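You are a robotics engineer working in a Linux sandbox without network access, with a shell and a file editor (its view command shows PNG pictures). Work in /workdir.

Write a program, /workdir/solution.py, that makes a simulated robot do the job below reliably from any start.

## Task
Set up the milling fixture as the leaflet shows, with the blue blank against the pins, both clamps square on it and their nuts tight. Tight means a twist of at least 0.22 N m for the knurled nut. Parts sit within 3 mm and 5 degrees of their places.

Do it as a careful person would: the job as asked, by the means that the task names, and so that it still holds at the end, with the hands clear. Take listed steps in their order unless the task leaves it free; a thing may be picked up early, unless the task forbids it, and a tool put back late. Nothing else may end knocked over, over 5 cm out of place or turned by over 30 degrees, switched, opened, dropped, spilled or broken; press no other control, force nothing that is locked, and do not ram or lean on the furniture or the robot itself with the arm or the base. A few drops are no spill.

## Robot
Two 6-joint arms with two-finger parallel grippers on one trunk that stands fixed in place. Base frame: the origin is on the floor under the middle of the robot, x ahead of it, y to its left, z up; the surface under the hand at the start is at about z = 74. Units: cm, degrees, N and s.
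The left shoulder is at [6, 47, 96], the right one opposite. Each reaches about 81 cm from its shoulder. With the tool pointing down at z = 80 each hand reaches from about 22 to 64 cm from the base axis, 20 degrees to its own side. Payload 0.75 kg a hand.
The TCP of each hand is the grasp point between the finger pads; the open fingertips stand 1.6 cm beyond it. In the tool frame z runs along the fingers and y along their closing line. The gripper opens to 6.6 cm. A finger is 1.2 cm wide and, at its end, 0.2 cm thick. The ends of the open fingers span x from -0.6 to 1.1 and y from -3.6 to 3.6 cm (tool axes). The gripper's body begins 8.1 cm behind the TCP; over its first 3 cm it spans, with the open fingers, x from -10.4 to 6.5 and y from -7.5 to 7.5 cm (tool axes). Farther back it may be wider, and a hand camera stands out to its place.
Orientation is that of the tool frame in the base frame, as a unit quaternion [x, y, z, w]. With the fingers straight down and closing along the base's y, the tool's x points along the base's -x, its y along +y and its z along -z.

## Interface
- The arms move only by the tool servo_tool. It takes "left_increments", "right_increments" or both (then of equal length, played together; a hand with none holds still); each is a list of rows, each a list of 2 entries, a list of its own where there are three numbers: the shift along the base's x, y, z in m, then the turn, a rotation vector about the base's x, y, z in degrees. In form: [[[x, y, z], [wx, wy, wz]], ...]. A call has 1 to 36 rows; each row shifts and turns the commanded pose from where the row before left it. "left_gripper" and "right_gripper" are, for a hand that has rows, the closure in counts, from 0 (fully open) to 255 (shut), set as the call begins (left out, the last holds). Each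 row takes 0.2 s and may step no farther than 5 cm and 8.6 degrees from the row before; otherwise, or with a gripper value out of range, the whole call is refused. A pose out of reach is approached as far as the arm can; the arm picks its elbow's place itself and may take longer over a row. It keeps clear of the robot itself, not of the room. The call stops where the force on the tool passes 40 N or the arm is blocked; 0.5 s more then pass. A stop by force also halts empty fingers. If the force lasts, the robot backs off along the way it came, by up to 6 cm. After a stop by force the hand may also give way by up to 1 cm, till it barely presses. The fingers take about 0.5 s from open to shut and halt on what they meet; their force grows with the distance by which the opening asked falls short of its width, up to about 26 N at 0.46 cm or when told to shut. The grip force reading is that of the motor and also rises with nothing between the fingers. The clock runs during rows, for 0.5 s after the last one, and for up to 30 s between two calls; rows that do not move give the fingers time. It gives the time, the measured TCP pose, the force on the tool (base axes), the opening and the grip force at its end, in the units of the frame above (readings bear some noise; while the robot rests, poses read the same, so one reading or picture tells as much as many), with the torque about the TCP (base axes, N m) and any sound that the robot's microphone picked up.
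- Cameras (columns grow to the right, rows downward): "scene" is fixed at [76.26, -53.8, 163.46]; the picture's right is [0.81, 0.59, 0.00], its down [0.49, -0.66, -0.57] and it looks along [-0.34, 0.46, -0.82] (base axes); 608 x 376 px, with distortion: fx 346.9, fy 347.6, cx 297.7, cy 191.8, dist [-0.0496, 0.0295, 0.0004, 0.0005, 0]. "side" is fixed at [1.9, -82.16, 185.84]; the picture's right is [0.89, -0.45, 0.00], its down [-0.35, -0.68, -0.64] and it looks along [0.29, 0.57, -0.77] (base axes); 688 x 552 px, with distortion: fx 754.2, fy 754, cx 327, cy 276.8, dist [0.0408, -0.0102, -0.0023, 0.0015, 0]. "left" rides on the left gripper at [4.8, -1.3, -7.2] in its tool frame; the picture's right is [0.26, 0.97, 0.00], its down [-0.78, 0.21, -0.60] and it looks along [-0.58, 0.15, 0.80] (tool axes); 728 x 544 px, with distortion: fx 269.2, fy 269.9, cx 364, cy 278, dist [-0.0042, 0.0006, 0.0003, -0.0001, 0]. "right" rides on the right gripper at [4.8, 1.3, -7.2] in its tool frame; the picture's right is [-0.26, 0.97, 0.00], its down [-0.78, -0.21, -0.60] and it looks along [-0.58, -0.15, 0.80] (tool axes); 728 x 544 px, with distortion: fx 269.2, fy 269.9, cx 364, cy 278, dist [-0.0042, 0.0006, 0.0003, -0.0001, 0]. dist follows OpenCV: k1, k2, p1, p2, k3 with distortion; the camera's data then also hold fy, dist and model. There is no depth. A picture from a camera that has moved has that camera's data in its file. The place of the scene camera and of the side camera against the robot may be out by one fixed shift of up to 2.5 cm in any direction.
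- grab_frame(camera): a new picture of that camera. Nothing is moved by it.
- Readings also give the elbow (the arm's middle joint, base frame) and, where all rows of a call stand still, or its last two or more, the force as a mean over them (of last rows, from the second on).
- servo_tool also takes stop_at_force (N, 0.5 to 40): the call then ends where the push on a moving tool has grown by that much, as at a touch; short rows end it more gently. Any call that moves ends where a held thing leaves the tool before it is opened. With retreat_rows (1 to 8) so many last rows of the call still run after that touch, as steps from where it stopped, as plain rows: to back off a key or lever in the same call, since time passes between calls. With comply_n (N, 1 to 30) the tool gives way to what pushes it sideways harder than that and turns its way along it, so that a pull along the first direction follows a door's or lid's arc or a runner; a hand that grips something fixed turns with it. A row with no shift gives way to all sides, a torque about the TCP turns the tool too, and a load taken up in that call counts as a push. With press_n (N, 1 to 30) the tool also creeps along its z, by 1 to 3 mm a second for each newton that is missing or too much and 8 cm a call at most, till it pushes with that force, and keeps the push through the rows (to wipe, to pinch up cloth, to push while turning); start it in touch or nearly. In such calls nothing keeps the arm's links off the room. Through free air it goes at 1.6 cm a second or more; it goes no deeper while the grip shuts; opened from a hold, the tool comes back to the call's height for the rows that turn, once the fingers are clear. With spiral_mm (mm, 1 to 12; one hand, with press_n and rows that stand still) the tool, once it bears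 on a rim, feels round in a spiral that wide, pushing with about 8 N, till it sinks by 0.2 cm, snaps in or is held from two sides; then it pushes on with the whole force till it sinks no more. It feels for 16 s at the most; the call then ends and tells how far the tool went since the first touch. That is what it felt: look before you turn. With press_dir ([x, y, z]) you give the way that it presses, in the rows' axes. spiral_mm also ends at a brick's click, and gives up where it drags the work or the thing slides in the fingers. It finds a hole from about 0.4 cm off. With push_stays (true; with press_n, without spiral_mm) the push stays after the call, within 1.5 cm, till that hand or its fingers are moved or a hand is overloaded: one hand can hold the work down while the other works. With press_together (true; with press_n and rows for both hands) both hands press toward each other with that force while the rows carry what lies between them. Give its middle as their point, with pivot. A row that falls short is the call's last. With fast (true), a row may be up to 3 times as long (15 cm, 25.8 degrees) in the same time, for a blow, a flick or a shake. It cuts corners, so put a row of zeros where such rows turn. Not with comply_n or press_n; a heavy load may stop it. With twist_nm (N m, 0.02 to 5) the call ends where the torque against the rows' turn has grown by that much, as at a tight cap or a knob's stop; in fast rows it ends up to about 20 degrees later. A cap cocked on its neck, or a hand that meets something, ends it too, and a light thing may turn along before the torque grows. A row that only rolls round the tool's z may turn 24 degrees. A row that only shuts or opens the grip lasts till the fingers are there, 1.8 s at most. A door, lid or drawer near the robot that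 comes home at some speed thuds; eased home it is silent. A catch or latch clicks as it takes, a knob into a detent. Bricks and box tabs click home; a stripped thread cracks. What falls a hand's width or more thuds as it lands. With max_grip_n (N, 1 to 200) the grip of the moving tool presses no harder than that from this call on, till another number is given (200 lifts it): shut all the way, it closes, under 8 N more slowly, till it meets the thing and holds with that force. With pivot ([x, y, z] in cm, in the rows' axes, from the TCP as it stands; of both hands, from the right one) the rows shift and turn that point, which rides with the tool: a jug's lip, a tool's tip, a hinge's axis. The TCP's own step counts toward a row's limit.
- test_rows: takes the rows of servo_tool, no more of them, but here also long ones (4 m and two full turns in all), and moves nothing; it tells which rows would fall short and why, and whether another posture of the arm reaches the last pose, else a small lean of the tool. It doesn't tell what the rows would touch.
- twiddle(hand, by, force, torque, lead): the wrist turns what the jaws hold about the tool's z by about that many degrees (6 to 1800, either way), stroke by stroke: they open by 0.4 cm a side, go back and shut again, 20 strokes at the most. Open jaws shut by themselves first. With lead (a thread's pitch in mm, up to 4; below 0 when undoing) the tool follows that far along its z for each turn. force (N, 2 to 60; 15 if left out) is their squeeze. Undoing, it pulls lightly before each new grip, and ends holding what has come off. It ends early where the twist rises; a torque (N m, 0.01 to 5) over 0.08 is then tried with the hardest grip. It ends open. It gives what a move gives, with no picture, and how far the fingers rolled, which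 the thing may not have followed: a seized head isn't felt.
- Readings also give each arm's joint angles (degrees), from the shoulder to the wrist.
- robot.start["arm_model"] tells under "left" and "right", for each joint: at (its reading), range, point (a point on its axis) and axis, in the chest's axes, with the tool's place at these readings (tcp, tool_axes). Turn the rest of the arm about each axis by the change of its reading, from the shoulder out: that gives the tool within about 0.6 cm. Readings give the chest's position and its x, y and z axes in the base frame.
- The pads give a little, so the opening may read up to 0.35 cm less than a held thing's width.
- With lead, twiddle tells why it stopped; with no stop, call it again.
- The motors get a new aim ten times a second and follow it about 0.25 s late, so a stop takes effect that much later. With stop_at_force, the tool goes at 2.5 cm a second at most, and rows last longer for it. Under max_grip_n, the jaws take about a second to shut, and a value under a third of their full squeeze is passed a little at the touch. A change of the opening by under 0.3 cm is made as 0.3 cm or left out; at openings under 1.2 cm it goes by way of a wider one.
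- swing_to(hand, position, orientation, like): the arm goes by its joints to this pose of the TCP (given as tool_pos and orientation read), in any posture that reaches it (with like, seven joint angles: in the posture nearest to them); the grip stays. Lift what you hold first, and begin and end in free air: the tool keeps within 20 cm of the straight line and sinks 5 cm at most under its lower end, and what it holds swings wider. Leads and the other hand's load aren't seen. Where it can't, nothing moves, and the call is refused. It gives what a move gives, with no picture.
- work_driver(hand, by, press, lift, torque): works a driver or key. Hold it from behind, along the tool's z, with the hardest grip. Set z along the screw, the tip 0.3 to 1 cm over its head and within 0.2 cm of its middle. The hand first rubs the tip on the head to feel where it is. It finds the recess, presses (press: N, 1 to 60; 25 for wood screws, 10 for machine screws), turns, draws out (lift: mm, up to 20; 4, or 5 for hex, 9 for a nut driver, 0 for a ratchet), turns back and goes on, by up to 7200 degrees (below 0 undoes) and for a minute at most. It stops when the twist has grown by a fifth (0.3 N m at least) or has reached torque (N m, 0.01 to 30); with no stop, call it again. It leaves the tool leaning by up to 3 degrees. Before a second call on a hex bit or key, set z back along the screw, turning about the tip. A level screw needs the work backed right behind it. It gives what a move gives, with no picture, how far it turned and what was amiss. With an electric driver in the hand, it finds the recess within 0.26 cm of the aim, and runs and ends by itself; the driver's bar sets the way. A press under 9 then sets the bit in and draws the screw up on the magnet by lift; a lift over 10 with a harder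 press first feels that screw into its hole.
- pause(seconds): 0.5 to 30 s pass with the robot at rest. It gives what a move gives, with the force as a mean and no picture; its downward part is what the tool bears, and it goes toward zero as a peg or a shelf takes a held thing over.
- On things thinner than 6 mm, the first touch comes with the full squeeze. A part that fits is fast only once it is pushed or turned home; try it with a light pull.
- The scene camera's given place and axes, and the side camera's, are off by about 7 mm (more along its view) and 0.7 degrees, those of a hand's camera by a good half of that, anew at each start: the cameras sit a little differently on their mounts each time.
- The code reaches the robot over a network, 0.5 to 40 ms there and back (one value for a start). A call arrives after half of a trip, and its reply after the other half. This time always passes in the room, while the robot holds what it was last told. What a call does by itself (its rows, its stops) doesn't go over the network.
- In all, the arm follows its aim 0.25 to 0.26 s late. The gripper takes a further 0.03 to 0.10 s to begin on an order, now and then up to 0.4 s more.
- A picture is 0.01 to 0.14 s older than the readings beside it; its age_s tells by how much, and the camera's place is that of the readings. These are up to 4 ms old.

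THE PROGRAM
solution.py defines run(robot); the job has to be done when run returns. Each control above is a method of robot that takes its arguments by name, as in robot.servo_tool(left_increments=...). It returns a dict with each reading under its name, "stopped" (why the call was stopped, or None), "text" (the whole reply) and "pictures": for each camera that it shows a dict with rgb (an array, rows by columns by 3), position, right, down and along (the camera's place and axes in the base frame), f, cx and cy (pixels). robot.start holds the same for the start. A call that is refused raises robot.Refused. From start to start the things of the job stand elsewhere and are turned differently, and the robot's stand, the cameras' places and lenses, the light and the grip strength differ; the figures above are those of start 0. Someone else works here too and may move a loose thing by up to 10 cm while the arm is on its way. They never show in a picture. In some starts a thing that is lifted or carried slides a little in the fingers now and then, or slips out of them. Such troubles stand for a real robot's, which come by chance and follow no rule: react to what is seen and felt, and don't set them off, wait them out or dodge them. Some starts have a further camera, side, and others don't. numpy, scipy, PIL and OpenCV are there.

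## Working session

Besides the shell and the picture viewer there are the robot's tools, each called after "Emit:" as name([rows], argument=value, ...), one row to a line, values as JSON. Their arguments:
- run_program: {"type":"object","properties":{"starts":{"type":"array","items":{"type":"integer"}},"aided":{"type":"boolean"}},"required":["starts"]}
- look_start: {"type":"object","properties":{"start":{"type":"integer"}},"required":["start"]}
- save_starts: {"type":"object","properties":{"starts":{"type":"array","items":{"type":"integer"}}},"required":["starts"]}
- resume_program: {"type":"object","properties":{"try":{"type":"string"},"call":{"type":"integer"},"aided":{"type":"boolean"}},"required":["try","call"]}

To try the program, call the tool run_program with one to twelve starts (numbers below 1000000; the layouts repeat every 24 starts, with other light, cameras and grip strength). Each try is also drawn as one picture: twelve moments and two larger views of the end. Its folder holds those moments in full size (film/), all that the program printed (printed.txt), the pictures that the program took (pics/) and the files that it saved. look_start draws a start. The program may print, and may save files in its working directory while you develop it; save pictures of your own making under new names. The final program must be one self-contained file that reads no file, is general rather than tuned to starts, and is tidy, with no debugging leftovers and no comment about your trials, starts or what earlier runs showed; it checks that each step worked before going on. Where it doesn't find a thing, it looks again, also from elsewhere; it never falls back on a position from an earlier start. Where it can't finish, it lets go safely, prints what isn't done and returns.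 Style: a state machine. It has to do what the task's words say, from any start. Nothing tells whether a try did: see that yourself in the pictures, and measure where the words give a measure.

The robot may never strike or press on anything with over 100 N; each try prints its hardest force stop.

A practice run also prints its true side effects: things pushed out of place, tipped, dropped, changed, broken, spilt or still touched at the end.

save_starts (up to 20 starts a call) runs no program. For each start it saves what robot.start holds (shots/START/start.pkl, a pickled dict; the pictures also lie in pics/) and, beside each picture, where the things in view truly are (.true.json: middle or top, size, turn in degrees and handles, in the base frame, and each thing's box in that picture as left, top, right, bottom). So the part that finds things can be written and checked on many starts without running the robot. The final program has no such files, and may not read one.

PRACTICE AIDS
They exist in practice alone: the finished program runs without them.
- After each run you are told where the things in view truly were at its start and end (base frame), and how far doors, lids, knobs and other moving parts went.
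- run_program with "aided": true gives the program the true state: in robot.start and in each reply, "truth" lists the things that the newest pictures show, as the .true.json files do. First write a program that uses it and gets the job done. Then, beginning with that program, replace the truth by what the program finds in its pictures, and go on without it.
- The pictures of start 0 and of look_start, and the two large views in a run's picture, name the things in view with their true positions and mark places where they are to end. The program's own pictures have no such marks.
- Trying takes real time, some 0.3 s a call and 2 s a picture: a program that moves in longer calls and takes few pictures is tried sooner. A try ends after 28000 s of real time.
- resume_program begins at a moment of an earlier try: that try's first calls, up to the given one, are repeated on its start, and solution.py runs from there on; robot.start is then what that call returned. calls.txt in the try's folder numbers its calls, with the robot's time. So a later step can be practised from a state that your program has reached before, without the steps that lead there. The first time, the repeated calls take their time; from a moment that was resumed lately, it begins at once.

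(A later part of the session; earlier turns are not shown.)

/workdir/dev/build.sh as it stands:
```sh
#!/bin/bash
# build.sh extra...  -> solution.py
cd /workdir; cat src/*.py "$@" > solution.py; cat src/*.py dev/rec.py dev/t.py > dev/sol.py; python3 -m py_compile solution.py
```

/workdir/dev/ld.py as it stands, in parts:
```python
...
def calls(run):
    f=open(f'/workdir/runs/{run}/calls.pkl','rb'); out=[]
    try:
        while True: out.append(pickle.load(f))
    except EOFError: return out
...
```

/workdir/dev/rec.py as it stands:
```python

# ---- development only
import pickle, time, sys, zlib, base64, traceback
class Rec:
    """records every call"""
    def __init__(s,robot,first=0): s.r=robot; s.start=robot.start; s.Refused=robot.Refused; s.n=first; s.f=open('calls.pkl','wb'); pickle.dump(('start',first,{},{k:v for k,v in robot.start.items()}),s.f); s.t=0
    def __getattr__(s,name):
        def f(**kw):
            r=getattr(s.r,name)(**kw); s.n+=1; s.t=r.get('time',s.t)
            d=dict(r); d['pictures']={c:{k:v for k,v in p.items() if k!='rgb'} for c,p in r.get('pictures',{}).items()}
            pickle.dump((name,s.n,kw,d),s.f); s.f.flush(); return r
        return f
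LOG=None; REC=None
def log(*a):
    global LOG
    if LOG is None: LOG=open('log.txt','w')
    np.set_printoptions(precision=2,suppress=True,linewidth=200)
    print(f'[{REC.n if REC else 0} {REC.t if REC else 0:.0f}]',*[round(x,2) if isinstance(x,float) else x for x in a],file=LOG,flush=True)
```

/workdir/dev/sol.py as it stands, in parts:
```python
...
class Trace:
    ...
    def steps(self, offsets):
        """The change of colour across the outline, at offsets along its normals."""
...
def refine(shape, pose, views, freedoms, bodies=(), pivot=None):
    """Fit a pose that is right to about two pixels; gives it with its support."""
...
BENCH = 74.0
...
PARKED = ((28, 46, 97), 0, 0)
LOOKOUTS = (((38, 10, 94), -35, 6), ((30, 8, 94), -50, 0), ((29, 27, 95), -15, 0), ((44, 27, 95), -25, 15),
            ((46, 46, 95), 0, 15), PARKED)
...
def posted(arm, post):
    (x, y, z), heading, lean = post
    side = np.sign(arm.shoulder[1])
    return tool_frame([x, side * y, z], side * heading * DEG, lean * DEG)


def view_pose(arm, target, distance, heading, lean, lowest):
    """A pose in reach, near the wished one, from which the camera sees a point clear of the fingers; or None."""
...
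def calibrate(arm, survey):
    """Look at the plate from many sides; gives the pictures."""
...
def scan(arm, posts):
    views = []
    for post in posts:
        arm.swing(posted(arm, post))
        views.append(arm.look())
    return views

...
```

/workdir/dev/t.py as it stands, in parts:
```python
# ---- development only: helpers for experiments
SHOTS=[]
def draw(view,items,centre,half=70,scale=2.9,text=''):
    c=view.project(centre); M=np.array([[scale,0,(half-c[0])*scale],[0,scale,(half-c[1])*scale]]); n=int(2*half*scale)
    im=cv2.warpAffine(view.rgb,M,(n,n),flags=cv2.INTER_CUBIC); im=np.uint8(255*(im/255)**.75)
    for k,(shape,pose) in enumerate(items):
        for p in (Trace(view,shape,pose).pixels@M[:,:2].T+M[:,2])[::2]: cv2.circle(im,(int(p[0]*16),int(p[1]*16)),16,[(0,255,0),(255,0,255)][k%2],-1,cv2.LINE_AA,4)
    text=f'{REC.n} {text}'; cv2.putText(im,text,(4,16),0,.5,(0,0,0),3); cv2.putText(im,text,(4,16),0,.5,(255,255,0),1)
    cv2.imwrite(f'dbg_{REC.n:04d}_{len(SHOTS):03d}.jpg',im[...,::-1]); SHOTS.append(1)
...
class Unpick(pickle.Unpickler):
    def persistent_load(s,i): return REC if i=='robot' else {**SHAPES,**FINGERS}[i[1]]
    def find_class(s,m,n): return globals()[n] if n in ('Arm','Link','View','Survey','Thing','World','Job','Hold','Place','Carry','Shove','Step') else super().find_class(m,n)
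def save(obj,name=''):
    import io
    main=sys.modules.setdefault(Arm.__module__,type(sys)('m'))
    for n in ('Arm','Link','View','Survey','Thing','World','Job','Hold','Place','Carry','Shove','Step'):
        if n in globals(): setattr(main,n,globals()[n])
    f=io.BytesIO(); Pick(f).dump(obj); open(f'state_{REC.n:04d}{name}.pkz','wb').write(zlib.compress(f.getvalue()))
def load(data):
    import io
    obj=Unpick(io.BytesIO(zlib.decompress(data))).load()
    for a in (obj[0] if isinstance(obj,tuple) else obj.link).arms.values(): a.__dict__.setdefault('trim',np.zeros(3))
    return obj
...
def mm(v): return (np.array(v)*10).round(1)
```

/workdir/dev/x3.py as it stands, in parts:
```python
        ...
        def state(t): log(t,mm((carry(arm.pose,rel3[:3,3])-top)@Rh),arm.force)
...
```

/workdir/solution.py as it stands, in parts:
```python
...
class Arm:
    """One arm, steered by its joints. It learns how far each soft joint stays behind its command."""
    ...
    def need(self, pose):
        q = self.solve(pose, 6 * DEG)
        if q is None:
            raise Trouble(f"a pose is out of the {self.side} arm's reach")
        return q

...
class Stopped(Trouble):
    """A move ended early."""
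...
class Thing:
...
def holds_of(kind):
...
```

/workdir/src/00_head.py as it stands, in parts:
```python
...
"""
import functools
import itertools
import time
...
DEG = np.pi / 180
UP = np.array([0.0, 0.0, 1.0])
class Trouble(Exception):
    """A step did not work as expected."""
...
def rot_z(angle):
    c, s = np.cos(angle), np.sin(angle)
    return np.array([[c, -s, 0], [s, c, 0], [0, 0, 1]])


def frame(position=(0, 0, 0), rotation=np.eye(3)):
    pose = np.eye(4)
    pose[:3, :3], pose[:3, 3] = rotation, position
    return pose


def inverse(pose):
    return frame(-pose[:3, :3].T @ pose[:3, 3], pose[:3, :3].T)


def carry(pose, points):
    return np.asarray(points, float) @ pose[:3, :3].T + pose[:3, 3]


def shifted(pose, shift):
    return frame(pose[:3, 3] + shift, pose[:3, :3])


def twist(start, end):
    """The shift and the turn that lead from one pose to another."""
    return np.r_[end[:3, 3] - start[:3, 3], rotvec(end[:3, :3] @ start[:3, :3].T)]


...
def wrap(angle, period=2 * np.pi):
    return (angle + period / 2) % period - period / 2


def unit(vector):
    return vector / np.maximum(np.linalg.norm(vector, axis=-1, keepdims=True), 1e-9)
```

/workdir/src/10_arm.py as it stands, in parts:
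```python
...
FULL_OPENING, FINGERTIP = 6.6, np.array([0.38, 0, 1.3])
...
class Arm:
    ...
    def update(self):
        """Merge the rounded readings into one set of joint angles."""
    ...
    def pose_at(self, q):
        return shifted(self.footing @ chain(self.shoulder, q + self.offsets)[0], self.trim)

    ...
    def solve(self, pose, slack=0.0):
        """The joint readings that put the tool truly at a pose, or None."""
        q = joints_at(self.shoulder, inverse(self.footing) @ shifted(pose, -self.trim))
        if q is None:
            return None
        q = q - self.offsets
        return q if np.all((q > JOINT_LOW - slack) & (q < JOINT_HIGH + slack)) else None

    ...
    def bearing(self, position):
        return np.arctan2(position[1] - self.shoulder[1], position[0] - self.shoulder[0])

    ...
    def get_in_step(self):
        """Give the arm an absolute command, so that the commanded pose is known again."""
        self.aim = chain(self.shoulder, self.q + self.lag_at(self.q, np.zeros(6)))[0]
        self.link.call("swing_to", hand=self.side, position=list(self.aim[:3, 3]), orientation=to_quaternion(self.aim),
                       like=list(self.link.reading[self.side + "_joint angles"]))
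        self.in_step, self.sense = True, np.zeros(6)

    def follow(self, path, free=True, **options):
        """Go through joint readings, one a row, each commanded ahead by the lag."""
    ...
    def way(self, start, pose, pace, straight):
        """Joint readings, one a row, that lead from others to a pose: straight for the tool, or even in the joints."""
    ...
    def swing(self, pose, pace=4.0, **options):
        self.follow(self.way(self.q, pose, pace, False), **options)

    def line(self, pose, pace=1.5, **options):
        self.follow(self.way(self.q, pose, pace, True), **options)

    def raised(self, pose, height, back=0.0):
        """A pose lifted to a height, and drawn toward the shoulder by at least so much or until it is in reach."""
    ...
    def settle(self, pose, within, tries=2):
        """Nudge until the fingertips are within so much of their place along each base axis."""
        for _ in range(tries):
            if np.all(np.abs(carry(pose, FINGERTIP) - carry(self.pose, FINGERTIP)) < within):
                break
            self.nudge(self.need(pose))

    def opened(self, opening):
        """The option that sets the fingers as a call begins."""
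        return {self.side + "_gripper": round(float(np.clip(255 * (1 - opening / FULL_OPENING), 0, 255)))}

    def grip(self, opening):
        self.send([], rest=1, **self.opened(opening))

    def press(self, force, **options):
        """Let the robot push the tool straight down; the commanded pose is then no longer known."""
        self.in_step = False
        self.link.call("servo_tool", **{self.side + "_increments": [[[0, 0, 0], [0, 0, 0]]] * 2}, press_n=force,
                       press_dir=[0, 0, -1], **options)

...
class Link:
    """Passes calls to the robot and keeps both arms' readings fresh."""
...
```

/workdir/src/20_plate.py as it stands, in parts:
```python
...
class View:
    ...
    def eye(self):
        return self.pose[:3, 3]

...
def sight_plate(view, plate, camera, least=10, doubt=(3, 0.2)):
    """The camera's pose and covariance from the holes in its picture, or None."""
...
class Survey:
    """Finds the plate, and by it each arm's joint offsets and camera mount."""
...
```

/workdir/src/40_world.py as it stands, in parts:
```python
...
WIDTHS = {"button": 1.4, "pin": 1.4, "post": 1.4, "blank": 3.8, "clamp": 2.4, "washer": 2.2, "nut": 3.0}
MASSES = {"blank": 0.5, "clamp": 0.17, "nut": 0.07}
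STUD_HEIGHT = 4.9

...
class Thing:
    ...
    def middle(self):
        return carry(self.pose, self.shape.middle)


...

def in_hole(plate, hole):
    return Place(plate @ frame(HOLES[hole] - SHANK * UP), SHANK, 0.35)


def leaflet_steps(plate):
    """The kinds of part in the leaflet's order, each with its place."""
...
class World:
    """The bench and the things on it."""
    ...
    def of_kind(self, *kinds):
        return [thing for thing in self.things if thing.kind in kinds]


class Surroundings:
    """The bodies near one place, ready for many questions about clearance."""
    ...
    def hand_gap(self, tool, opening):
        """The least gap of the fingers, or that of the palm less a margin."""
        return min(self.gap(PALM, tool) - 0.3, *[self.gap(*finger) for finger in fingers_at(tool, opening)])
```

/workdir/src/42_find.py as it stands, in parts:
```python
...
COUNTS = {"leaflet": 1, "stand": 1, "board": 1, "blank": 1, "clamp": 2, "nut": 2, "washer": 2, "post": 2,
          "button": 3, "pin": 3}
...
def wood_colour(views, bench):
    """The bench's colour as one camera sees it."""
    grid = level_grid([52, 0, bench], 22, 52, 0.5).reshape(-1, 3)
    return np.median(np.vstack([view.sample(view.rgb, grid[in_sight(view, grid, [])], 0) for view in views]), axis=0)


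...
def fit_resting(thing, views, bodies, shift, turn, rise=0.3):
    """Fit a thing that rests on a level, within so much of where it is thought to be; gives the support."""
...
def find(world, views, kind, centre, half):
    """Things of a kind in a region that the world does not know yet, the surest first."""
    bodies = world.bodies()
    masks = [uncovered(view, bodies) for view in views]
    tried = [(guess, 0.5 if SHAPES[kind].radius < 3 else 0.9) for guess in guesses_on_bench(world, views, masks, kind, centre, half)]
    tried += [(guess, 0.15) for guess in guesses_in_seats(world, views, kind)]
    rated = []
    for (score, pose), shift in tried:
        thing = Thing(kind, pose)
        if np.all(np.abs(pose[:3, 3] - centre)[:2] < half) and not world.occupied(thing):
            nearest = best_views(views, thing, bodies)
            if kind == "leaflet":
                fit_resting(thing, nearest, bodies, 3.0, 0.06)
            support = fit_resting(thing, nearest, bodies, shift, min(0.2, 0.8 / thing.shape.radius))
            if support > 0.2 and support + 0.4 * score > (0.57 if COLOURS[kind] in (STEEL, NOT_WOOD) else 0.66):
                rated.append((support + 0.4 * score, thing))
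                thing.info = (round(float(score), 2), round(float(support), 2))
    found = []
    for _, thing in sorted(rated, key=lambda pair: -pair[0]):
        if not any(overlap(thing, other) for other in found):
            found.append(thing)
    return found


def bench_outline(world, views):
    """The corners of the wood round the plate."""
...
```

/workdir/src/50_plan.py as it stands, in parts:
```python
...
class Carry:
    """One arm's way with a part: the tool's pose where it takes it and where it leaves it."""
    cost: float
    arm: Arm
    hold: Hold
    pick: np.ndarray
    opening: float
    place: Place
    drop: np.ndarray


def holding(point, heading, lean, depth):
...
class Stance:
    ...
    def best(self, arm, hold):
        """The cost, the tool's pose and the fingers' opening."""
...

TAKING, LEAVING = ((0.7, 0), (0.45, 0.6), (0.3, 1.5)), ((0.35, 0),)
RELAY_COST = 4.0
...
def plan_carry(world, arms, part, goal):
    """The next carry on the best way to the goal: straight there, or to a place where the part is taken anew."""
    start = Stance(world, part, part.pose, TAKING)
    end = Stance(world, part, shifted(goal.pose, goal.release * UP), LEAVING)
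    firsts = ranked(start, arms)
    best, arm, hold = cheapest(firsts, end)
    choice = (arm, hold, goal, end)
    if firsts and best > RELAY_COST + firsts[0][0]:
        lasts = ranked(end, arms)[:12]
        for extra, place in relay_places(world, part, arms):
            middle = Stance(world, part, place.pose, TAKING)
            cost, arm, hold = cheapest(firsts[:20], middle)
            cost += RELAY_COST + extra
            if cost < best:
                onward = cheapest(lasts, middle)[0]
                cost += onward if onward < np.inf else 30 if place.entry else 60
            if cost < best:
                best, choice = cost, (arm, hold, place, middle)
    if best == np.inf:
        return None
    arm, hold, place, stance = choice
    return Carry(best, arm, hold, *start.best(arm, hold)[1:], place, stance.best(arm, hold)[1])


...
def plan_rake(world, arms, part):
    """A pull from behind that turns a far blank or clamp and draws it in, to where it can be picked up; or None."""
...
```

```bash
cd /workdir && cat > src/55_handle.py <<'EOF'

# ---------------------------------------------------------------- handling

HOVER = 3.2
ROUTES = ((13.5, 0), (16, 0), (14, 6), (18, 6), (16, 13), (21, 13))


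class Hand:
    """An arm at work in the world, and the part that it holds."""

    def __init__(self, arm, world):
        self.arm, self.world = arm, world
        self.part = self.grasp = None

    @property
    def held_pose(self):
        return self.arm.pose @ self.grasp

    def clearance(self, path):
        """The least gap between the hand, with what it holds, and everything else."""
        tools = [self.arm.pose_at(q) for q in path]
        around = Surroundings(self.world.bodies(self.part), tools[0][:3, 3], np.inf)
        gaps = [around.hand_gap(tool, self.arm.width) for tool in tools]
        if self.part:
            gaps += [around.gap(self.part.shape, tool @ self.grasp) for tool in tools]
        return min(*gaps, *[tool[2, 3] - self.world.bench - 9 for tool in tools])

    def travel(self, goal, **options):
        """Go up, over everything and down to a pose."""
        arm, routes = self.arm, []
        arm.trim = np.zeros(3)
        for height, back in ROUTES:
            height += self.world.bench
            corners = [arm.raised(arm.pose, height), arm.raised(arm.pose, height, back),
                       arm.raised(goal, height, back), arm.raised(goal, height), goal]
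            path, last, gap = [arm.q], arm.pose, 0
            for leg, corner in enumerate(corners):
                if leg in (2, 4) or np.abs(twist(last, corner)).max() > 0.3:
                    rows = arm.way(path[-1], corner, 4.0 if leg == 2 else 3.0, leg != 2)
                    gap = self.clearance(rows) if leg == 2 else gap
                    path, last = path + rows, corner
            routes.append((gap, path[1:]))
            if gap > 1.6:
                break
        arm.follow(max(routes, key=lambda route: route[0])[1], **options)

    def lift(self, height):
        arm = self.arm
        arm.line(arm.raised(arm.pose, arm.pose[2, 3] + height), free=False)

    def park(self):
        parked = posted(self.arm, PARKED)
        if np.linalg.norm(self.arm.pose[:3, 3] - parked[:3, 3]) > 3:
            self.travel(parked)

    def look(self, target):
        """A picture; where it shows the plate, the arm's place is corrected by it near a target point."""
        view = self.arm.look()
        if np.linalg.norm(target - self.world.plate[:3, 3]) < 14:
            found = sight_plate(view, self.world.plate, view.pose, 7, (0.15, 0.3 * DEG))
            if found is not None:
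                self.arm.trim = self.arm.trim + carry(found[0] @ inverse(view.pose), target) - target
        return self.arm.place(view)

    def take(self, part, tool):
        """Go down round a part and grip it."""
        arm = self.arm
        arm.line(tool, 1.0)
        arm.settle(tool, 0.13)
        arm.grip(0)
        self.part, self.grasp = part, inverse(arm.pose) @ part.pose
        self.grasp[1, 3] -= carry(self.grasp, part.shape.middle)[1]
        if not self.holds():
            raise Trouble(f"the fingers missed the {part.kind}")
        arm.load = MASSES.get(part.kind, 0.02)

    def holds(self):
        return self.part is not None and -0.45 < self.arm.width - WIDTHS[self.part.kind] < 0.25

    def let_go(self, opening):
        self.arm.grip(opening)
        self.part, self.arm.load = None, 0.0

    def measure_grasp(self, view):
        """See how the part sits between the fingers."""
        if not self.holds():
            raise Trouble(f"the {self.part.kind} has left the fingers")
        shape, bodies = self.part.shape, self.world.bodies(self.part)
        axes, pinch = np.kron(np.eye(2), view.tool[:3, :3].T), carry(view.tool, FINGERTIP)
        sliding = axes[[0, 2, 4]] * np.array([0.4, 0.4, 9 * DEG])[:, None]
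        seating = axes * np.array([0.3, 0.06, 0.3, 1 * DEG, 5 * DEG, 1 * DEG])[:, None]
        fits = []
        for spans in ((1, 0.4), (3, 1, 0.4)):
            pose = view.tool @ self.grasp
            for span in spans:
                pose = search(shape, pose, [view], sliding * span, bodies, pinch)
            fits.append(refine(shape, pose, [view], seating, bodies, pinch))
            if fits[0][1] > 0.42:
                break
        pose, support = max(fits, key=lambda fit: fit[1])
        if support < 0.2:
            raise Trouble(f"the {self.part.kind} is not seen between the fingers")
        self.grasp = inverse(view.tool) @ pose

    def tool_for(self, pose, like):
        """The tool's pose, near a given one, that brings the held part to a pose."""
        now = inverse(pose) @ like @ self.grasp
        turn = np.arctan2(now[1, 0] - now[0, 1], now[0, 0] + now[1, 1])
        if self.part.kind in PERIODS:
            turn -= wrap(turn, PERIODS[self.part.kind])
        return pose @ frame(rotation=rot_z(turn)) @ inverse(self.grasp)

    def bring(self, pose, pace=0.8, free=False):
        self.arm.line(self.tool_for(pose, self.arm.pose), pace, free=free)

    def align(self, pose):
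        """Look, and correct the held part's pose in free air."""
        self.measure_grasp(self.look(pose[:3, 3]))
        tool = self.tool_for(pose, self.arm.pose)
        if np.abs(twist(self.arm.pose, tool) / np.repeat([0.3, 2 * DEG], 3)).max() > 1:
            self.arm.line(tool, 0.8)
        self.arm.settle(tool, [0.07, 0.07, 0.25])

    def above(self, place):
        return self.held_pose[2, 3] - place.pose[2, 3]

    def enter(self, place):
        """Get the held part into its hole, or over its stud."""
        self.bring(shifted(place.pose, (place.entry - 0.55) * UP), 0.5)
        if self.above(place) > place.entry - 0.25:
            self.arm.press(5, spiral_mm=4)
        self.measure_grasp(self.look(place.pose[:3, 3]))
        off = np.linalg.norm((self.held_pose - place.pose)[:2, 3])
        if self.above(place) > place.entry - 0.15 or off > 0.5:
            raise Trouble(f"the {self.part.kind} did not go in")
EOF
cat > src/60_job.py <<'EOF'

# ---------------------------------------------------------------- the job

class State(enum.Enum):
    SURVEY = enum.auto()
    CHOOSE = enum.auto()
    SEARCH = enum.auto()
    RAKE = enum.auto()
    PICK = enum.auto()
    PLACE = enum.auto()
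    SCREW = enum.auto()
    CHECK = enum.auto()
    RECOVER = enum.auto()
    FINISH = enum.auto()
    DONE = enum.auto()


class Job:
    """The state machine; each state is a method that gives the next state."""

    PATIENCE = 8

    def __init__(self, robot):
        self.link = Link(robot)
        self.arms = list(self.link.arms.values())
        self.world = self.hand = self.part = self.plan = self.lost_at = None
        self.hands, self.steps, self.seated = {}, [], []
        self.troubles = collections.Counter()
        self.state = State.SURVEY

    def run(self):
        while self.state is not State.DONE:
            try:
                self.state = getattr(self, self.state.name.lower())()
            except Trouble as trouble:
                print(f"{self.state.name.lower()}: {trouble}")
                self.troubles[len(self.seated)] += 1
                self.troubles[self.part] += 1
                if self.state is State.FINISH:
                    self.state = State.DONE
                else:
                    self.state = State.RECOVER if self.troubles[len(self.seated)] < self.PATIENCE else State.FINISH

    @property
    def step(self):
        return self.steps[len(self.seated)]

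    def use(self, arm):
        """Make one hand the working one, with the other out of its way."""
        for other in self.hands.values():
            if other.arm is not arm:
                other.park()
        self.hand = self.hands[arm]
        return self.hand

    def take_stock(self, views):
        """Find all things that are not yet in their places."""
        world = self.world
        world.things = world.of_kind("plate", "stud") + self.seated
        for kind, count in COUNTS.items():
            missing = count - len(world.of_kind(kind))
            if missing:
                world.things += find(world, views, kind, np.array([55, 0, world.bench]), (33, 59))[:missing]

    # ----- states

    def survey(self):
        """Calibrate both arms on the plate and look over the bench."""
        survey, views = Survey(self.arms, BENCH), []
        for arm in self.arms:
            arm.swing(posted(arm, PARKED))
        for arm in self.arms:
            views += calibrate(arm, survey) + scan(arm, LOOKOUTS[1:])
        self.world = World(survey.plate)
        for arm in self.arms:
            arm.wood = wood_colour([arm.place(view) for view in views if view.arm is arm], self.world.bench)
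        self.world.outline = bench_outline(self.world, views)
        self.hands = {arm: Hand(arm, self.world) for arm in self.arms}
        self.steps = leaflet_steps(survey.plate)
        self.take_stock(views)
        return State.CHOOSE

    def choose(self):
        """Pick the part for the leaflet's next step, and the way to get it there."""
        if len(self.seated) == len(self.steps):
            return State.FINISH
        kind, place = self.step
        loose = [part for part in self.world.of_kind(kind) if part not in self.seated]
        if not loose:
            return State.SEARCH
        loose.sort(key=lambda part: np.linalg.norm(part.middle - place.pose[:3, 3]) + 30 * (self.troubles[part] // 2))
        for self.part in loose:
            self.plan = plan_carry(self.world, self.arms, self.part, place)
            if kind in PERIODS and (self.plan is None or self.plan.cost > 14):
                self.plan = plan_rake(self.world, self.arms, self.part) or self.plan
            if self.plan:
                return State.PICK if isinstance(self.plan, Carry) else State.RAKE
        self.world.things.remove(self.part)
        raise Trouble(f"no hand can get at the {kind}")

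    def search(self):
        """Look for a missing part: first near where it was lost, then all over the bench."""
        kind, spot, self.lost_at = self.step[0], self.lost_at, None
        if spot is not None:
            hand, views = self.use(min(self.arms, key=lambda arm: np.linalg.norm(arm.shoulder - spot))), []
            for swivel in (0, 35, -35):
                tool = view_pose(hand.arm, spot, 24, hand.arm.bearing(spot) + swivel * DEG, 5 * DEG, self.world.bench + 14)
                if tool is not None:
                    hand.travel(tool)
                    views.append(hand.arm.look())
            found = find(self.world, views, kind, spot, (15, 15)) if views else []
            if found:
                self.world.things.append(found[0])
                return State.CHOOSE
        views = []
        for arm in self.arms:
            self.use(arm).travel(posted(arm, LOOKOUTS[0]))
            views += [arm.look(), *scan(arm, LOOKOUTS[1:])]
        self.take_stock(views)
        if all(part in self.seated for part in self.world.of_kind(kind)):
            raise Trouble(f"no {kind} is to be seen")
        return State.CHOOSE

    def lose(self, part):
        self.lost_at = np.r_[part.middle[:2], self.world.bench]
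        self.world.things.remove(part)
        return State.SEARCH

    def look_again(self, part):
        """Fit a resting part in a close picture; gives how it has moved, or None where it is not there."""
        before, view = part.pose, self.hand.look(part.middle)
        support = fit_resting(part, [view], self.world.bodies(part), 0.9, min(0.25, 0.8 / part.shape.radius))
        return part.pose @ inverse(before) if support > 0.27 else None

    def rake(self):
        """Draw a far part in with the shut fingers."""
        plan, part = self.plan, self.part
        hand = self.use(plan.arm)
        hand.travel(shifted(plan.start, HOVER * UP), **plan.arm.opened(0))
        change = self.look_again(part)
        if change is None:
            return self.lose(part)
        start = shifted(plan.start, carry(change, plan.start[:3, 3]) - plan.start[:3, 3])
        plan.arm.line(start, 1.0)
        plan.arm.settle(start, 0.2)
        plan.arm.line(shifted(start, plan.stroke), 0.7, free=False)
        plan.arm.line(shifted(plan.arm.pose, -0.5 * unit(plan.stroke)), free=False)
        hand.lift(HOVER)
        part.pose = change @ plan.result
        return self.lose(part)

    def pick(self):
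        """Go over the part, see that it is still there, and take it."""
        plan, part = self.plan, self.part
        hand, before = self.use(plan.arm), part.middle
        hand.travel(shifted(plan.pick, HOVER * UP), **plan.arm.opened(plan.opening))
        change = self.look_again(part)
        if change is None:
            return self.lose(part)
        tool = change @ plan.pick
        if np.linalg.norm(part.middle - before) > 0.8 or plan.arm.solve(tool, 3 * DEG) is None:
            return State.CHOOSE
        hand.take(part, tool)
        hand.lift(HOVER)
        return State.PLACE

    def place(self):
        """Bring the held part to its place, and let it go there."""
        hand, place, kind = self.hand, self.plan.place, self.part.kind
        final = place is self.step[1]
        aside = place.pose[:3, :3] @ [0.4, -0.4, 0] if final and kind == "blank" else np.zeros(3)
        over = shifted(place.pose, aside + (place.entry + (0.8 if place.entry else 1.8)) * UP)
        hand.travel(hand.tool_for(shifted(over, 0.5 * UP), self.plan.drop))
        hand.align(over)
        if place.entry:
            hand.enter(place)
        if kind == "nut" and final:
            return State.SCREW
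        if place.release:
            if hand.above(place) > place.release + 0.35:
                hand.bring(shifted(place.pose, place.release * UP))
        else:
            if final:
                hand.bring(shifted(place.pose, aside + 0.4 * UP))
                hand.arm.settle(hand.tool_for(shifted(place.pose, aside + 0.4 * UP), hand.arm.pose), [0.12, 0.12, 0.4])
            hand.arm.load = 0.0
            hand.bring(shifted(place.pose, aside - (0.1 if final else 0.3) * UP), 0.5)
            if aside.any():
                hand.bring(shifted(place.pose, -0.8 * aside - 0.1 * UP), 0.4)
                hand.arm.get_in_step()
        self.part.pose = place.pose if place.release else hand.held_pose
        hand.let_go(self.plan.leaving)
        hand.lift(HOVER)
        return State.CHECK

    def screw(self):
        """Turn the nut down, stroke by stroke, until it is tight."""
        screw_down(self.hand, self.plan.place)
        return State.CHECK

    def check(self):
        """See whether the part rests where it was put."""
        part, place = self.part, self.plan.place
        part.pose = place.pose
        if self.look_again(part) is None:
            self.lose(part)
            raise Trouble(f"the {part.kind} is not where it was put")
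        if place is self.step[1]:
            if not sits(part, place):
                raise Trouble(f"the {part.kind} does not sit in its place")
            self.seated.append(part)
        if place.release:
            part.pose = place.pose
        return State.CHOOSE

    def recover(self):
        """After any trouble: get the hand clear, then go on with the part if it is still held, or look for it."""
        hand = self.hand
        if hand is None:
            return State.SURVEY
        hand.arm.get_in_step()
        if hand.holds():
            hand.lift(HOVER)
            return State.PLACE
        part = hand.part
        if part:
            part.pose = hand.held_pose
            hand.let_go(hand.arm.width + 1)
        hand.lift(HOVER)
        return self.lose(part) if part else State.CHOOSE

    def finish(self):
        """Let go, take the hands away and tell what is not done."""
        for kind, _ in self.steps[len(self.seated):]:
            print(f"not done: a {kind} is not in its place")
        for hand in self.hands.values():
            if hand.part:
                hand.let_go(hand.arm.width + 1)
                hand.lift(HOVER)
            hand.park()
        return State.DONE


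def run(robot):
    Job(robot).run()
EOF
python3 - <<'EOF'
import re
def sub(f,a,b,n=1):
    s=open(f).read(); assert a in s,(f,a); open(f,'w').write(s.replace(a,b) if n==0 else s.replace(a,b,n))
sub('src/00_head.py','import functools\n','import collections\nimport enum\nimport functools\n')
sub('src/40_world.py','STUD_HEIGHT = 4.9','PERIODS = {"blank": np.pi, "clamp": 2 * np.pi}\nSTUD_HEIGHT = 4.9')
sub('src/40_world.py','def in_hole(','''def sits(part, place):
    """Whether a part rests in a place, well within what the job allows."""
    off = inverse(place.pose) @ part.pose
    turn = wrap(np.arctan2(off[1, 0], off[0, 0]), PERIODS[part.kind]) if part.kind in PERIODS else 0
    return np.linalg.norm(off[:2, 3]) < 0.22 and abs(off[2, 3]) < 0.22 and abs(turn) < 3 * DEG


def in_hole(''')
sub('src/50_plan.py','    drop: np.ndarray\n','    drop: np.ndarray\n    leaving: float\n')
sub('src/50_plan.py','place, stance.best(arm, hold)[1])','place, *stance.best(arm, hold)[1:])')
sub('src/50_plan.py','((0.35, 0),)','((0.55, 0), (0.35, 0.3))')
sub('src/42_find.py','                thing.info = (round(float(score), 2), round(float(support), 2))\n','')
EOF
cat > src/57_screw.py <<'EOF'

# ---------------------------------------------------------------- screwing

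def best_arc(world, arm, nut, hold):
    """The longest range of headings through which a hold on a nut can be turned about its axis."""
    around = Surroundings(world.bodies(nut), nut.pose[:3, 3])
    headings = arm.bearing(nut.pose[:3, 3]) + np.arange(-150, 151, 6) * DEG
    runs, last = [[]], None
    for heading in headings:
        tool = frame(nut.pose[:3, 3], rot_z(heading)) @ inverse(hold)
        q = arm.solve(tool, -2 * DEG)
        fine = q is not None and around.hand_gap(tool, WIDTHS["nut"] + 1.2) > 0.3
        if not fine or (last is not None and np.abs(q - last).max() > 20 * DEG):
            runs.append([])
        if fine:
            runs[-1].append(heading)
        last = q
    return np.array(max(runs, key=len))


def screw_down(hand, place):
    raise Trouble("todo")
EOF
cat > dev/hook.py <<'EOF'

# ---- development only: logging hooks
def desc(T):
    return f"{T[:3,3].round(2)} h{np.arctan2(-T[0,1],T[1,1])/DEG:.0f} l{np.arctan2(-T[2,0],-T[2,2])/DEG:.0f}"
def wrapfn(owner,name,after=None,before=None):
    f=getattr(owner,name) if owner else globals()[name]
    def g(*a,**k):
        b=before(*a,**k) if before else None
        r=f(*a,**k)
        if after: after(r,b,*a,**k)
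        return r
    setattr(owner,name,g) if owner else globals().__setitem__(name,g)
LAST={}
def hook():
    def st(name):
        f=getattr(Job,name)
        def g(job):
            if name in('choose','screw'): save(job)
            t0=time.process_time()
            try: r=f(job)
            except Trouble as e: log('!!! TROUBLE',name,e); raise
            if name=='choose' and r is State.PICK: p=job.plan; log('=====',len(job.seated),job.part.kind,job.part.middle,p.arm.side,f'cost {p.cost:.1f} open {p.opening:.1f}/{p.leaving:.1f}','pick',desc(p.pick),'drop',desc(p.drop),'' if p.place is job.step[1] else 'RELAY',f'cpu {time.process_time()-t0:.0f}')
            elif name=='choose' and r is State.RAKE: p=job.plan; log('===== RAKE',job.part.kind,job.part.middle,p.arm.side,p.cost,desc(p.start),p.stroke)
            elif name in('survey','search'): log(name,'->',r.name,job.world.plate[:3,3],[(t.kind,*t.middle.round(1).tolist()) for t in job.world.things[3:] if t not in job.seated and (name=='survey' or t.kind==job.step[0])])
            elif name in('recover','finish','rake') or r is State.SEARCH: log(name,'->',r.name)
            return r
        setattr(Job,name,g)
    for s in State:
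        if s.name!='DONE': st(s.name.lower())
    wrapfn(Arm,'look',lambda v,b,a:(setattr(v,'n',REC.n),LAST.update(view=v)))
    wrapfn(None,'refine',lambda r,b,*a,**k:LAST.update(support=r[1]))
    def la(r,b,job,part):
        v=LAST['view']; s=LAST['support']; t=twist(b,part.pose); log(' see',job.state.name,part.kind,f'{s:.2f}',mm(t[:3]),f'{t[5]/DEG:.1f}','trim',mm(job.hand.arm.trim))
        draw(v,[(part.shape,part.pose)],part.middle,half=70 if part.shape.radius<3 else 200,scale=2.9 if part.shape.radius<3 else 1.015,text=f'{job.state.name} {s:.2f}')
    wrapfn(Job,'look_again',la,lambda job,part:part.pose)
    f=Hand.measure_grasp
    def mg(h,v):
        b=h.grasp
        try: f(h,v)
        finally:
            t=twist(b,h.grasp); s=LAST['support']; log(' held',f'{s:.2f}',mm(carry(h.grasp@inverse(b),FINGERTIP)-FINGERTIP),(t[3:]/DEG).round(1),'trim',mm(h.arm.trim),'w',h.arm.width)
            sh=h.part.shape; draw(v,[(sh,v.tool@h.grasp)],carry(v.tool,FINGERTIP),half=70 if sh.radius<3 else 200,scale=2.9 if sh.radius<3 else 1.015,text=f'held {s:.2f}')
    Hand.measure_grasp=mg
    def off(h,pose): return mm((h.held_pose-pose)[:3,3]),(twist(h.tool_for(pose,h.arm.pose),h.arm.pose)[3:]/DEG).round(1),'F',h.arm.force
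    wrapfn(Hand,'align',lambda r,b,h,p:log(' aligned',*off(h,p)))
    wrapfn(Hand,'bring',lambda r,b,h,p,*a,**k:log(' brought',*off(h,p)))
    wrapfn(Hand,'enter',lambda r,b,h,p:log(' entered',*off(h,p.pose)))
    wrapfn(Hand,'take',lambda r,b,h,p,t:log(' took',mm((carry(h.arm.pose,FINGERTIP)-carry(t,FINGERTIP))@t[:3,:3]),'w',h.arm.width))
    wrapfn(Hand,'travel',lambda r,b,h,g,**k:log(' at',mm((h.arm.pose-g)[:3,3])) if np.abs((h.arm.pose-g)[:3,3]).max()>.35 else 0)
    wrapfn(Arm,'press',lambda r,b,a,*x,**k:log(' press',mm((a.pose-b)[:3,3]),a.link.reading['stopped'],a.link.reading['text'].split('chest axes')[-1].split('\n',1)[-1][:200]),lambda a,*x,**k:a.pose)
def go(job):
    try: job.run()
    except Exception: log(traceback.format_exc()); print(traceback.format_exc())
def run(robot):
    global REC
    REC=Rec(robot); hook(); go(Job(REC))
EOF
python3 - <<'EOF'
s=open('/workdir/dev/t.py').read()
s=s.replace("('Arm','Link','View','Survey','Thing','World','Job','Hold','Place','Carry','Shove','Step')","CLASSES").replace("SHOTS=[]","SHOTS=[]; CLASSES=('Arm','Link','View','Survey','Thing','World','Job','Hold','Place','Carry','Shove','Step','Hand','State')")
open('/workdir/dev/t.py','w').write(s)
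EOF
bash dev/build.sh dev/rec.py dev/t.py dev/hook.py; cat dev/mock.py; python3 - <<'EOF'
import pickle
f=open('/workdir/runs/012_start7/calls.pkl','rb')
while True:
    c=pickle.load(f)
    if c[2].get('spiral_mm'): print(c[3]['text']); break
EOF
```

```text
import sys,pickle; sys.path.insert(0,'/workdir/dev')
import numpy as np
def mock_link(S,s=7):
    class R:
        start=pickle.load(open(f'/workdir/shots/{s}/start.pkl','rb')); Refused=KeyError
    return S.Link(R())
time: 83.8
left_tool_pos: [47.81, 3.02, 79.35]
left_orientation: [0.148, 0.936, -0.047, 0.316]
left_force: [0.1, 1.6, 0.6]
left_mean force: [0.3, 0.63, 6.19]
left_ft_torque: [0.0, 0.01, -0.03]
left_width: 1.23
left_gripper_force: 32.3
left_joint angles: [53.1, 46.3, 0.0, 78.6, -43.6, 30.7, 68.5]
left_elbow: [21.51, 26.39, 112.4]
right_tool_pos: [27.47, -32.21, 98.01]
right_orientation: [-0.237, 0.971, 0.016, -0.018]
right_force: [0.5, 1.6, -0.2]
right_mean force: [1.29, 0.83, -0.24]
right_ft_torque: [-0.02, 0.07, -0.01]
right_width: 6.6
right_gripper_force: 0.0
right_joint angles: [32.7, -15.4, 0.0, 122.0, 2.5, 74.9, 4.5]
right_elbow: [4.09, -48.2, 126.5]
left joints allow a turn about the tool's z of: [240.0, -100.0]
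the left tool went since the first touch: [-0.36, 0.19, -0.75]
chest position: [-0.01, -0.0, 95.99]
chest axes: [[1.0, 0.0, 0.0], [0.0, 1.0, 0.0], [0.0, 0.0, 1.0]]
stopped in row 2 (left hand): it sank and bears again, or is held from two sides; the commanded pose is now the measured one
```

```bash
cd /workdir && cat > src/57_screw.py <<'EOF'

# ---------------------------------------------------------------- screwing

STROKE_STEP, TIGHT, NUT_OPENING = 7.5 * DEG, 0.4, 4.2


@dataclass
class Strokes:
    """How a hand turns a nut: the nut's pose in the tool, and the headings that it goes through, clockwise."""
    arm: Arm
    hold: np.ndarray
    headings: np.ndarray

    def tool(self, position, heading):
        return frame(position, rot_z(heading)) @ inverse(self.hold)

    def path(self, position, headings):
        return [self.arm.need(self.tool(position, heading)) for heading in headings]


def longest_strokes(world, arm, nut, place, hold):
    """The longest range of headings through which a hold on a nut can be turned, all the way down its stud."""
    seat = place.pose[:3, 3]
    around = Surroundings(world.bodies(nut), seat)
    strokes, runs, last = Strokes(arm, hold, None), [[]], None
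    for heading in arm.bearing(seat) - np.arange(-20, 21) * STROKE_STEP:
        q = arm.solve(strokes.tool(seat + place.entry * UP, heading), -2 * DEG)
        fine = q is not None and around.hand_gap(strokes.tool(seat, heading), NUT_OPENING) > 0.3
        if not fine or (last is not None and np.abs(q - last).max() > 22 * DEG):
            runs.append([])
        if fine:
            runs[-1].append(heading)
        last = q
    strokes.headings = np.array(max(runs, key=len))
    return strokes
EOF
python3 - <<'EOF'
def sub(f,a,b,n=1):
    s=open(f).read(); assert a in s,(f,a); open(f,'w').write(s.replace(a,b) if n==0 else s.replace(a,b,n))
f='/workdir/src/60_job.py'
sub(f,"    SCREW = enum.auto()\n","    THREAD = enum.auto()\n    TIGHTEN = enum.auto()\n")
sub(f,"return State.SCREW","return State.THREAD")
sub(f,'''    def screw(self):
        """Turn the nut down, stroke by stroke, until it is tight."""
        screw_down(self.hand, self.plan.place)
        return State.CHECK
''','''    def thread(self):
        """Start the held nut on its thread."""
        hand, place, nut = self.hand, self.plan.place, self.part
        arm, position = hand.arm, hand.held_pose[:3, 3]
        heading = np.arctan2(-arm.pose[0, 1], arm.pose[1, 1])
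        strokes = longest_strokes(self.world, arm, nut, place, inverse(arm.pose) @ frame(position, rot_z(heading)))
        now = np.abs(wrap(strokes.headings - heading)).argmin()
        log(' first arc', np.ptp(strokes.headings) / DEG, now, hand.above(place), arm.force)
        position = np.r_[place.pose[:2, 3], position[2] - 0.15]
        arm.follow(strokes.path(position, strokes.headings[now::-1]), free=False)
        log(' back', hand.above(place), arm.force, self.link.reading[arm.side + "_ft_torque"])
        arm.follow(strokes.path(position - 0.1 * UP, strokes.headings), free=False)
        log(' forth', hand.above(place), arm.force, self.link.reading[arm.side + "_ft_torque"])
        hand.measure_grasp(hand.look(position))
        nut.pose = frame(np.r_[place.pose[:2, 3], hand.held_pose[2, 3]])
        hand.let_go(NUT_OPENING)
        hand.lift(HOVER)
        if self.look_again(nut) is None:
            self.lose(nut)
            raise Trouble("the nut did not stay on its stud")
        return State.TIGHTEN

    def tighten(self):
        """Turn the nut down, stroke by stroke, until it is tight."""
        place, nut = self.plan.place, self.part
        ways = [longest_strokes(self.world, arm, nut, place, hold.pose) for arm in self.arms for hold in holds_of("nut")]
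        strokes = max(ways, key=lambda way: len(way.headings))
        arm, hand = strokes.arm, self.use(strokes.arm)
        position = np.r_[place.pose[:2, 3], nut.pose[2, 3]]
        start = strokes.tool(position, strokes.headings[0])
        log(' arc', arm.side, np.ptp(strokes.headings) / DEG, desc(start))
        hand.travel(shifted(start, HOVER * UP), **arm.opened(NUT_OPENING))
        arm.line(start, 1.0)
        for count in range(40):
            self.look_again(nut)
            position[2] = nut.pose[2, 3]
            nut.pose = frame(position)
            arm.grip(0)
            try:
                arm.follow(strokes.path(position, strokes.headings), free=False, twist_nm=TIGHT)
            except Stopped as stop:
                log(' STOP', stop)
            log(' stroke', count, position[2] - place.pose[2, 3], desc(arm.pose), arm.width, arm.force, self.link.reading[arm.side + "_ft_torque"])
            if not arm.in_step:
                break
            arm.grip(NUT_OPENING)
            arm.follow(strokes.path(position, strokes.headings[::-1]))
        arm.get_in_step()
        hand.let_go(NUT_OPENING)
        hand.lift(HOVER)
        return State.CHECK
''')
f='/workdir/dev/hook.py'
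sub(f,"('choose','screw')","('choose','thread','tighten')")
sub(f,"a.link.reading['stopped'],a.link.reading['text'].split('chest axes')[-1].split('\\n',1)[-1][:200])","a.link.reading['stopped'][:60] if a.link.reading['stopped'] else None)")
sub('/workdir/dev/t.py',"'Hand','State')","'Hand','State','Strokes')")
EOF
bash dev/build.sh dev/rec.py dev/t.py dev/hook.py
cat > dev/dry.py <<'EOF'
# dry run: kinematic fake robot, vision stubbed -> catches code errors and shows plans
import sys,os,glob,pickle; os.makedirs('/tmp/dry',exist_ok=True); os.chdir('/tmp/dry')
src=open('/workdir/solution.py').read()
import types; M=types.ModuleType('solm'); sys.modules['solm']=M; exec(compile(src,'/workdir/solution.py','exec'),M.__dict__)
from solm import *
import numpy as np
def dry(run):
    link,survey,views=M.load(open(sorted(glob.glob(f'/workdir/runs/{run}/state_*.pkz'))[0],'rb').read())
    pl,out,th=pickle.load(open(f'/tmp/w_{run}.pkl','rb')); W=World(pl); W.outline=out; W.things=[Thing(*t) for t in th]
    class R: n=0; t=0
    M.REC=R
    job=Job.__new__(Job); init=Link; M.Link=lambda r:link; job.__init__(None); M.Link=init
    job.world=W; job.hands={a:Hand(a,W) for a in job.arms}; job.steps=leaflet_steps(pl); job.state=State.CHOOSE
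    def follow(a,path,free=True,**o):
        R.n+=1; R.t+=.2*len(path)+.5; a.q=path[-1]; a.in_step=True
        if a.side+'_gripper' in o: a.width=6.6*(1-o[a.side+'_gripper']/255)
        if 'twist_nm' in o: a.in_step=False; raise Stopped('twist')
    Arm.follow=follow
    def grip(a,w): a.width=max(w,WIDTHS[job.part.kind]-.15); R.t+=1
    Arm.grip=grip; Arm.get_in_step=lambda a:None; Arm.nudge=lambda a,g:setattr(a,'q',g); Arm.press=lambda *a,**k:None
    Hand.look=lambda h,t:None; Hand.measure_grasp=lambda h,v:None; Job.look_again=lambda j,p:np.eye(4)
    def search(j): W.things.append(j.part); return State.CHOOSE
    Job.search=search; M.save=lambda j:None
    ch=Job.choose; out=[]
    def choose(j):
        r=ch(j)
        if R.t>3000: return State.DONE
        if r is State.PICK: p=j.plan; out.append(f"{j.part.kind[:2]}{p.arm.side[0].upper()}{np.arctan2(-p.pick[2,0],-p.pick[2,2])/DEG:.0f}"+(f'({p.cost:.0f})' if p.cost>4 else '')+('' if p.place is j.step[1] else '>h' if p.place.entry else '>f'))
        if r is State.RAKE: out.append('rake')
        return r
    Job.choose=choose; cl=Hand.clearance; gaps=[]
    t0=time.time(); job.run(); Job.choose=ch
    print(run,f'{time.time()-t0:.0f}s sim {R.t:.0f}',' '.join(out),flush=True)
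for r in sys.argv[1:]: dry(r)
EOF
python3 dev/dry.py 013_start7 013_start5 013_start2; grep arc /tmp/dry/log.txt
```

```text
013_start7 15s sim 388 buL18 buL18 buL35 piL0 piL0 piL30 poL35 poL10(6)>h poR35 blR40(6)>f blL25 clL45 rake clR18(5) waR40 waR25 nuR35 nuR18
013_start5 11s sim 431 buL18 buL25 buL0 piL0 piL0 piL0 poL0 poL10 rake blR18(4)>f blL0 clR0(4)>f clL0 clR0(4)>f clL10 waL35 waR40 nuR45 nuR30
013_start2 9s sim 432 buL0 buL0 buL0 piL0 piL0 piL0 poL10 poL10 rake blR45(7)>f blL18 clR0(4)>f clL0 clR10(4)>f clL10 waL35 waR40 nuR45 nuR30
[134 320]  first arc 75.0 5 0.35 [ 2.3 -0.7  2.2]
[138 331]  arc left 135.0 [50.86  4.07 82.74] h24 l25
[149 362]  first arc 105.0 7 0.35 [ 2.3 -0.7  2.2]
[152 369]  arc right 135.0 [51.11 -4.09 82.75] h111 l30
[144 348]  first arc 15.0 1 0.35 [ 3.4 -0.4  0.6]
[148 357]  arc left 300.0 [45.6  15.17 82.48] h111 l0
[159 396]  first arc 75.0 4 0.35 [ 3.4 -0.4  0.6]
[163 407]  arc left 300.0 [45.71  7.18 82.48] h105 l0
[144 349]  first arc 15.0 1 0.35 [4.5 0.4 0.5]
[148 358]  arc left 300.0 [46.47 14.47 82.58] h111 l0
[159 397]  first arc 75.0 4 0.35 [4.5 0.4 0.5]
[163 408]  arc left 300.0 [46.5   6.48 82.58] h105 l0
```

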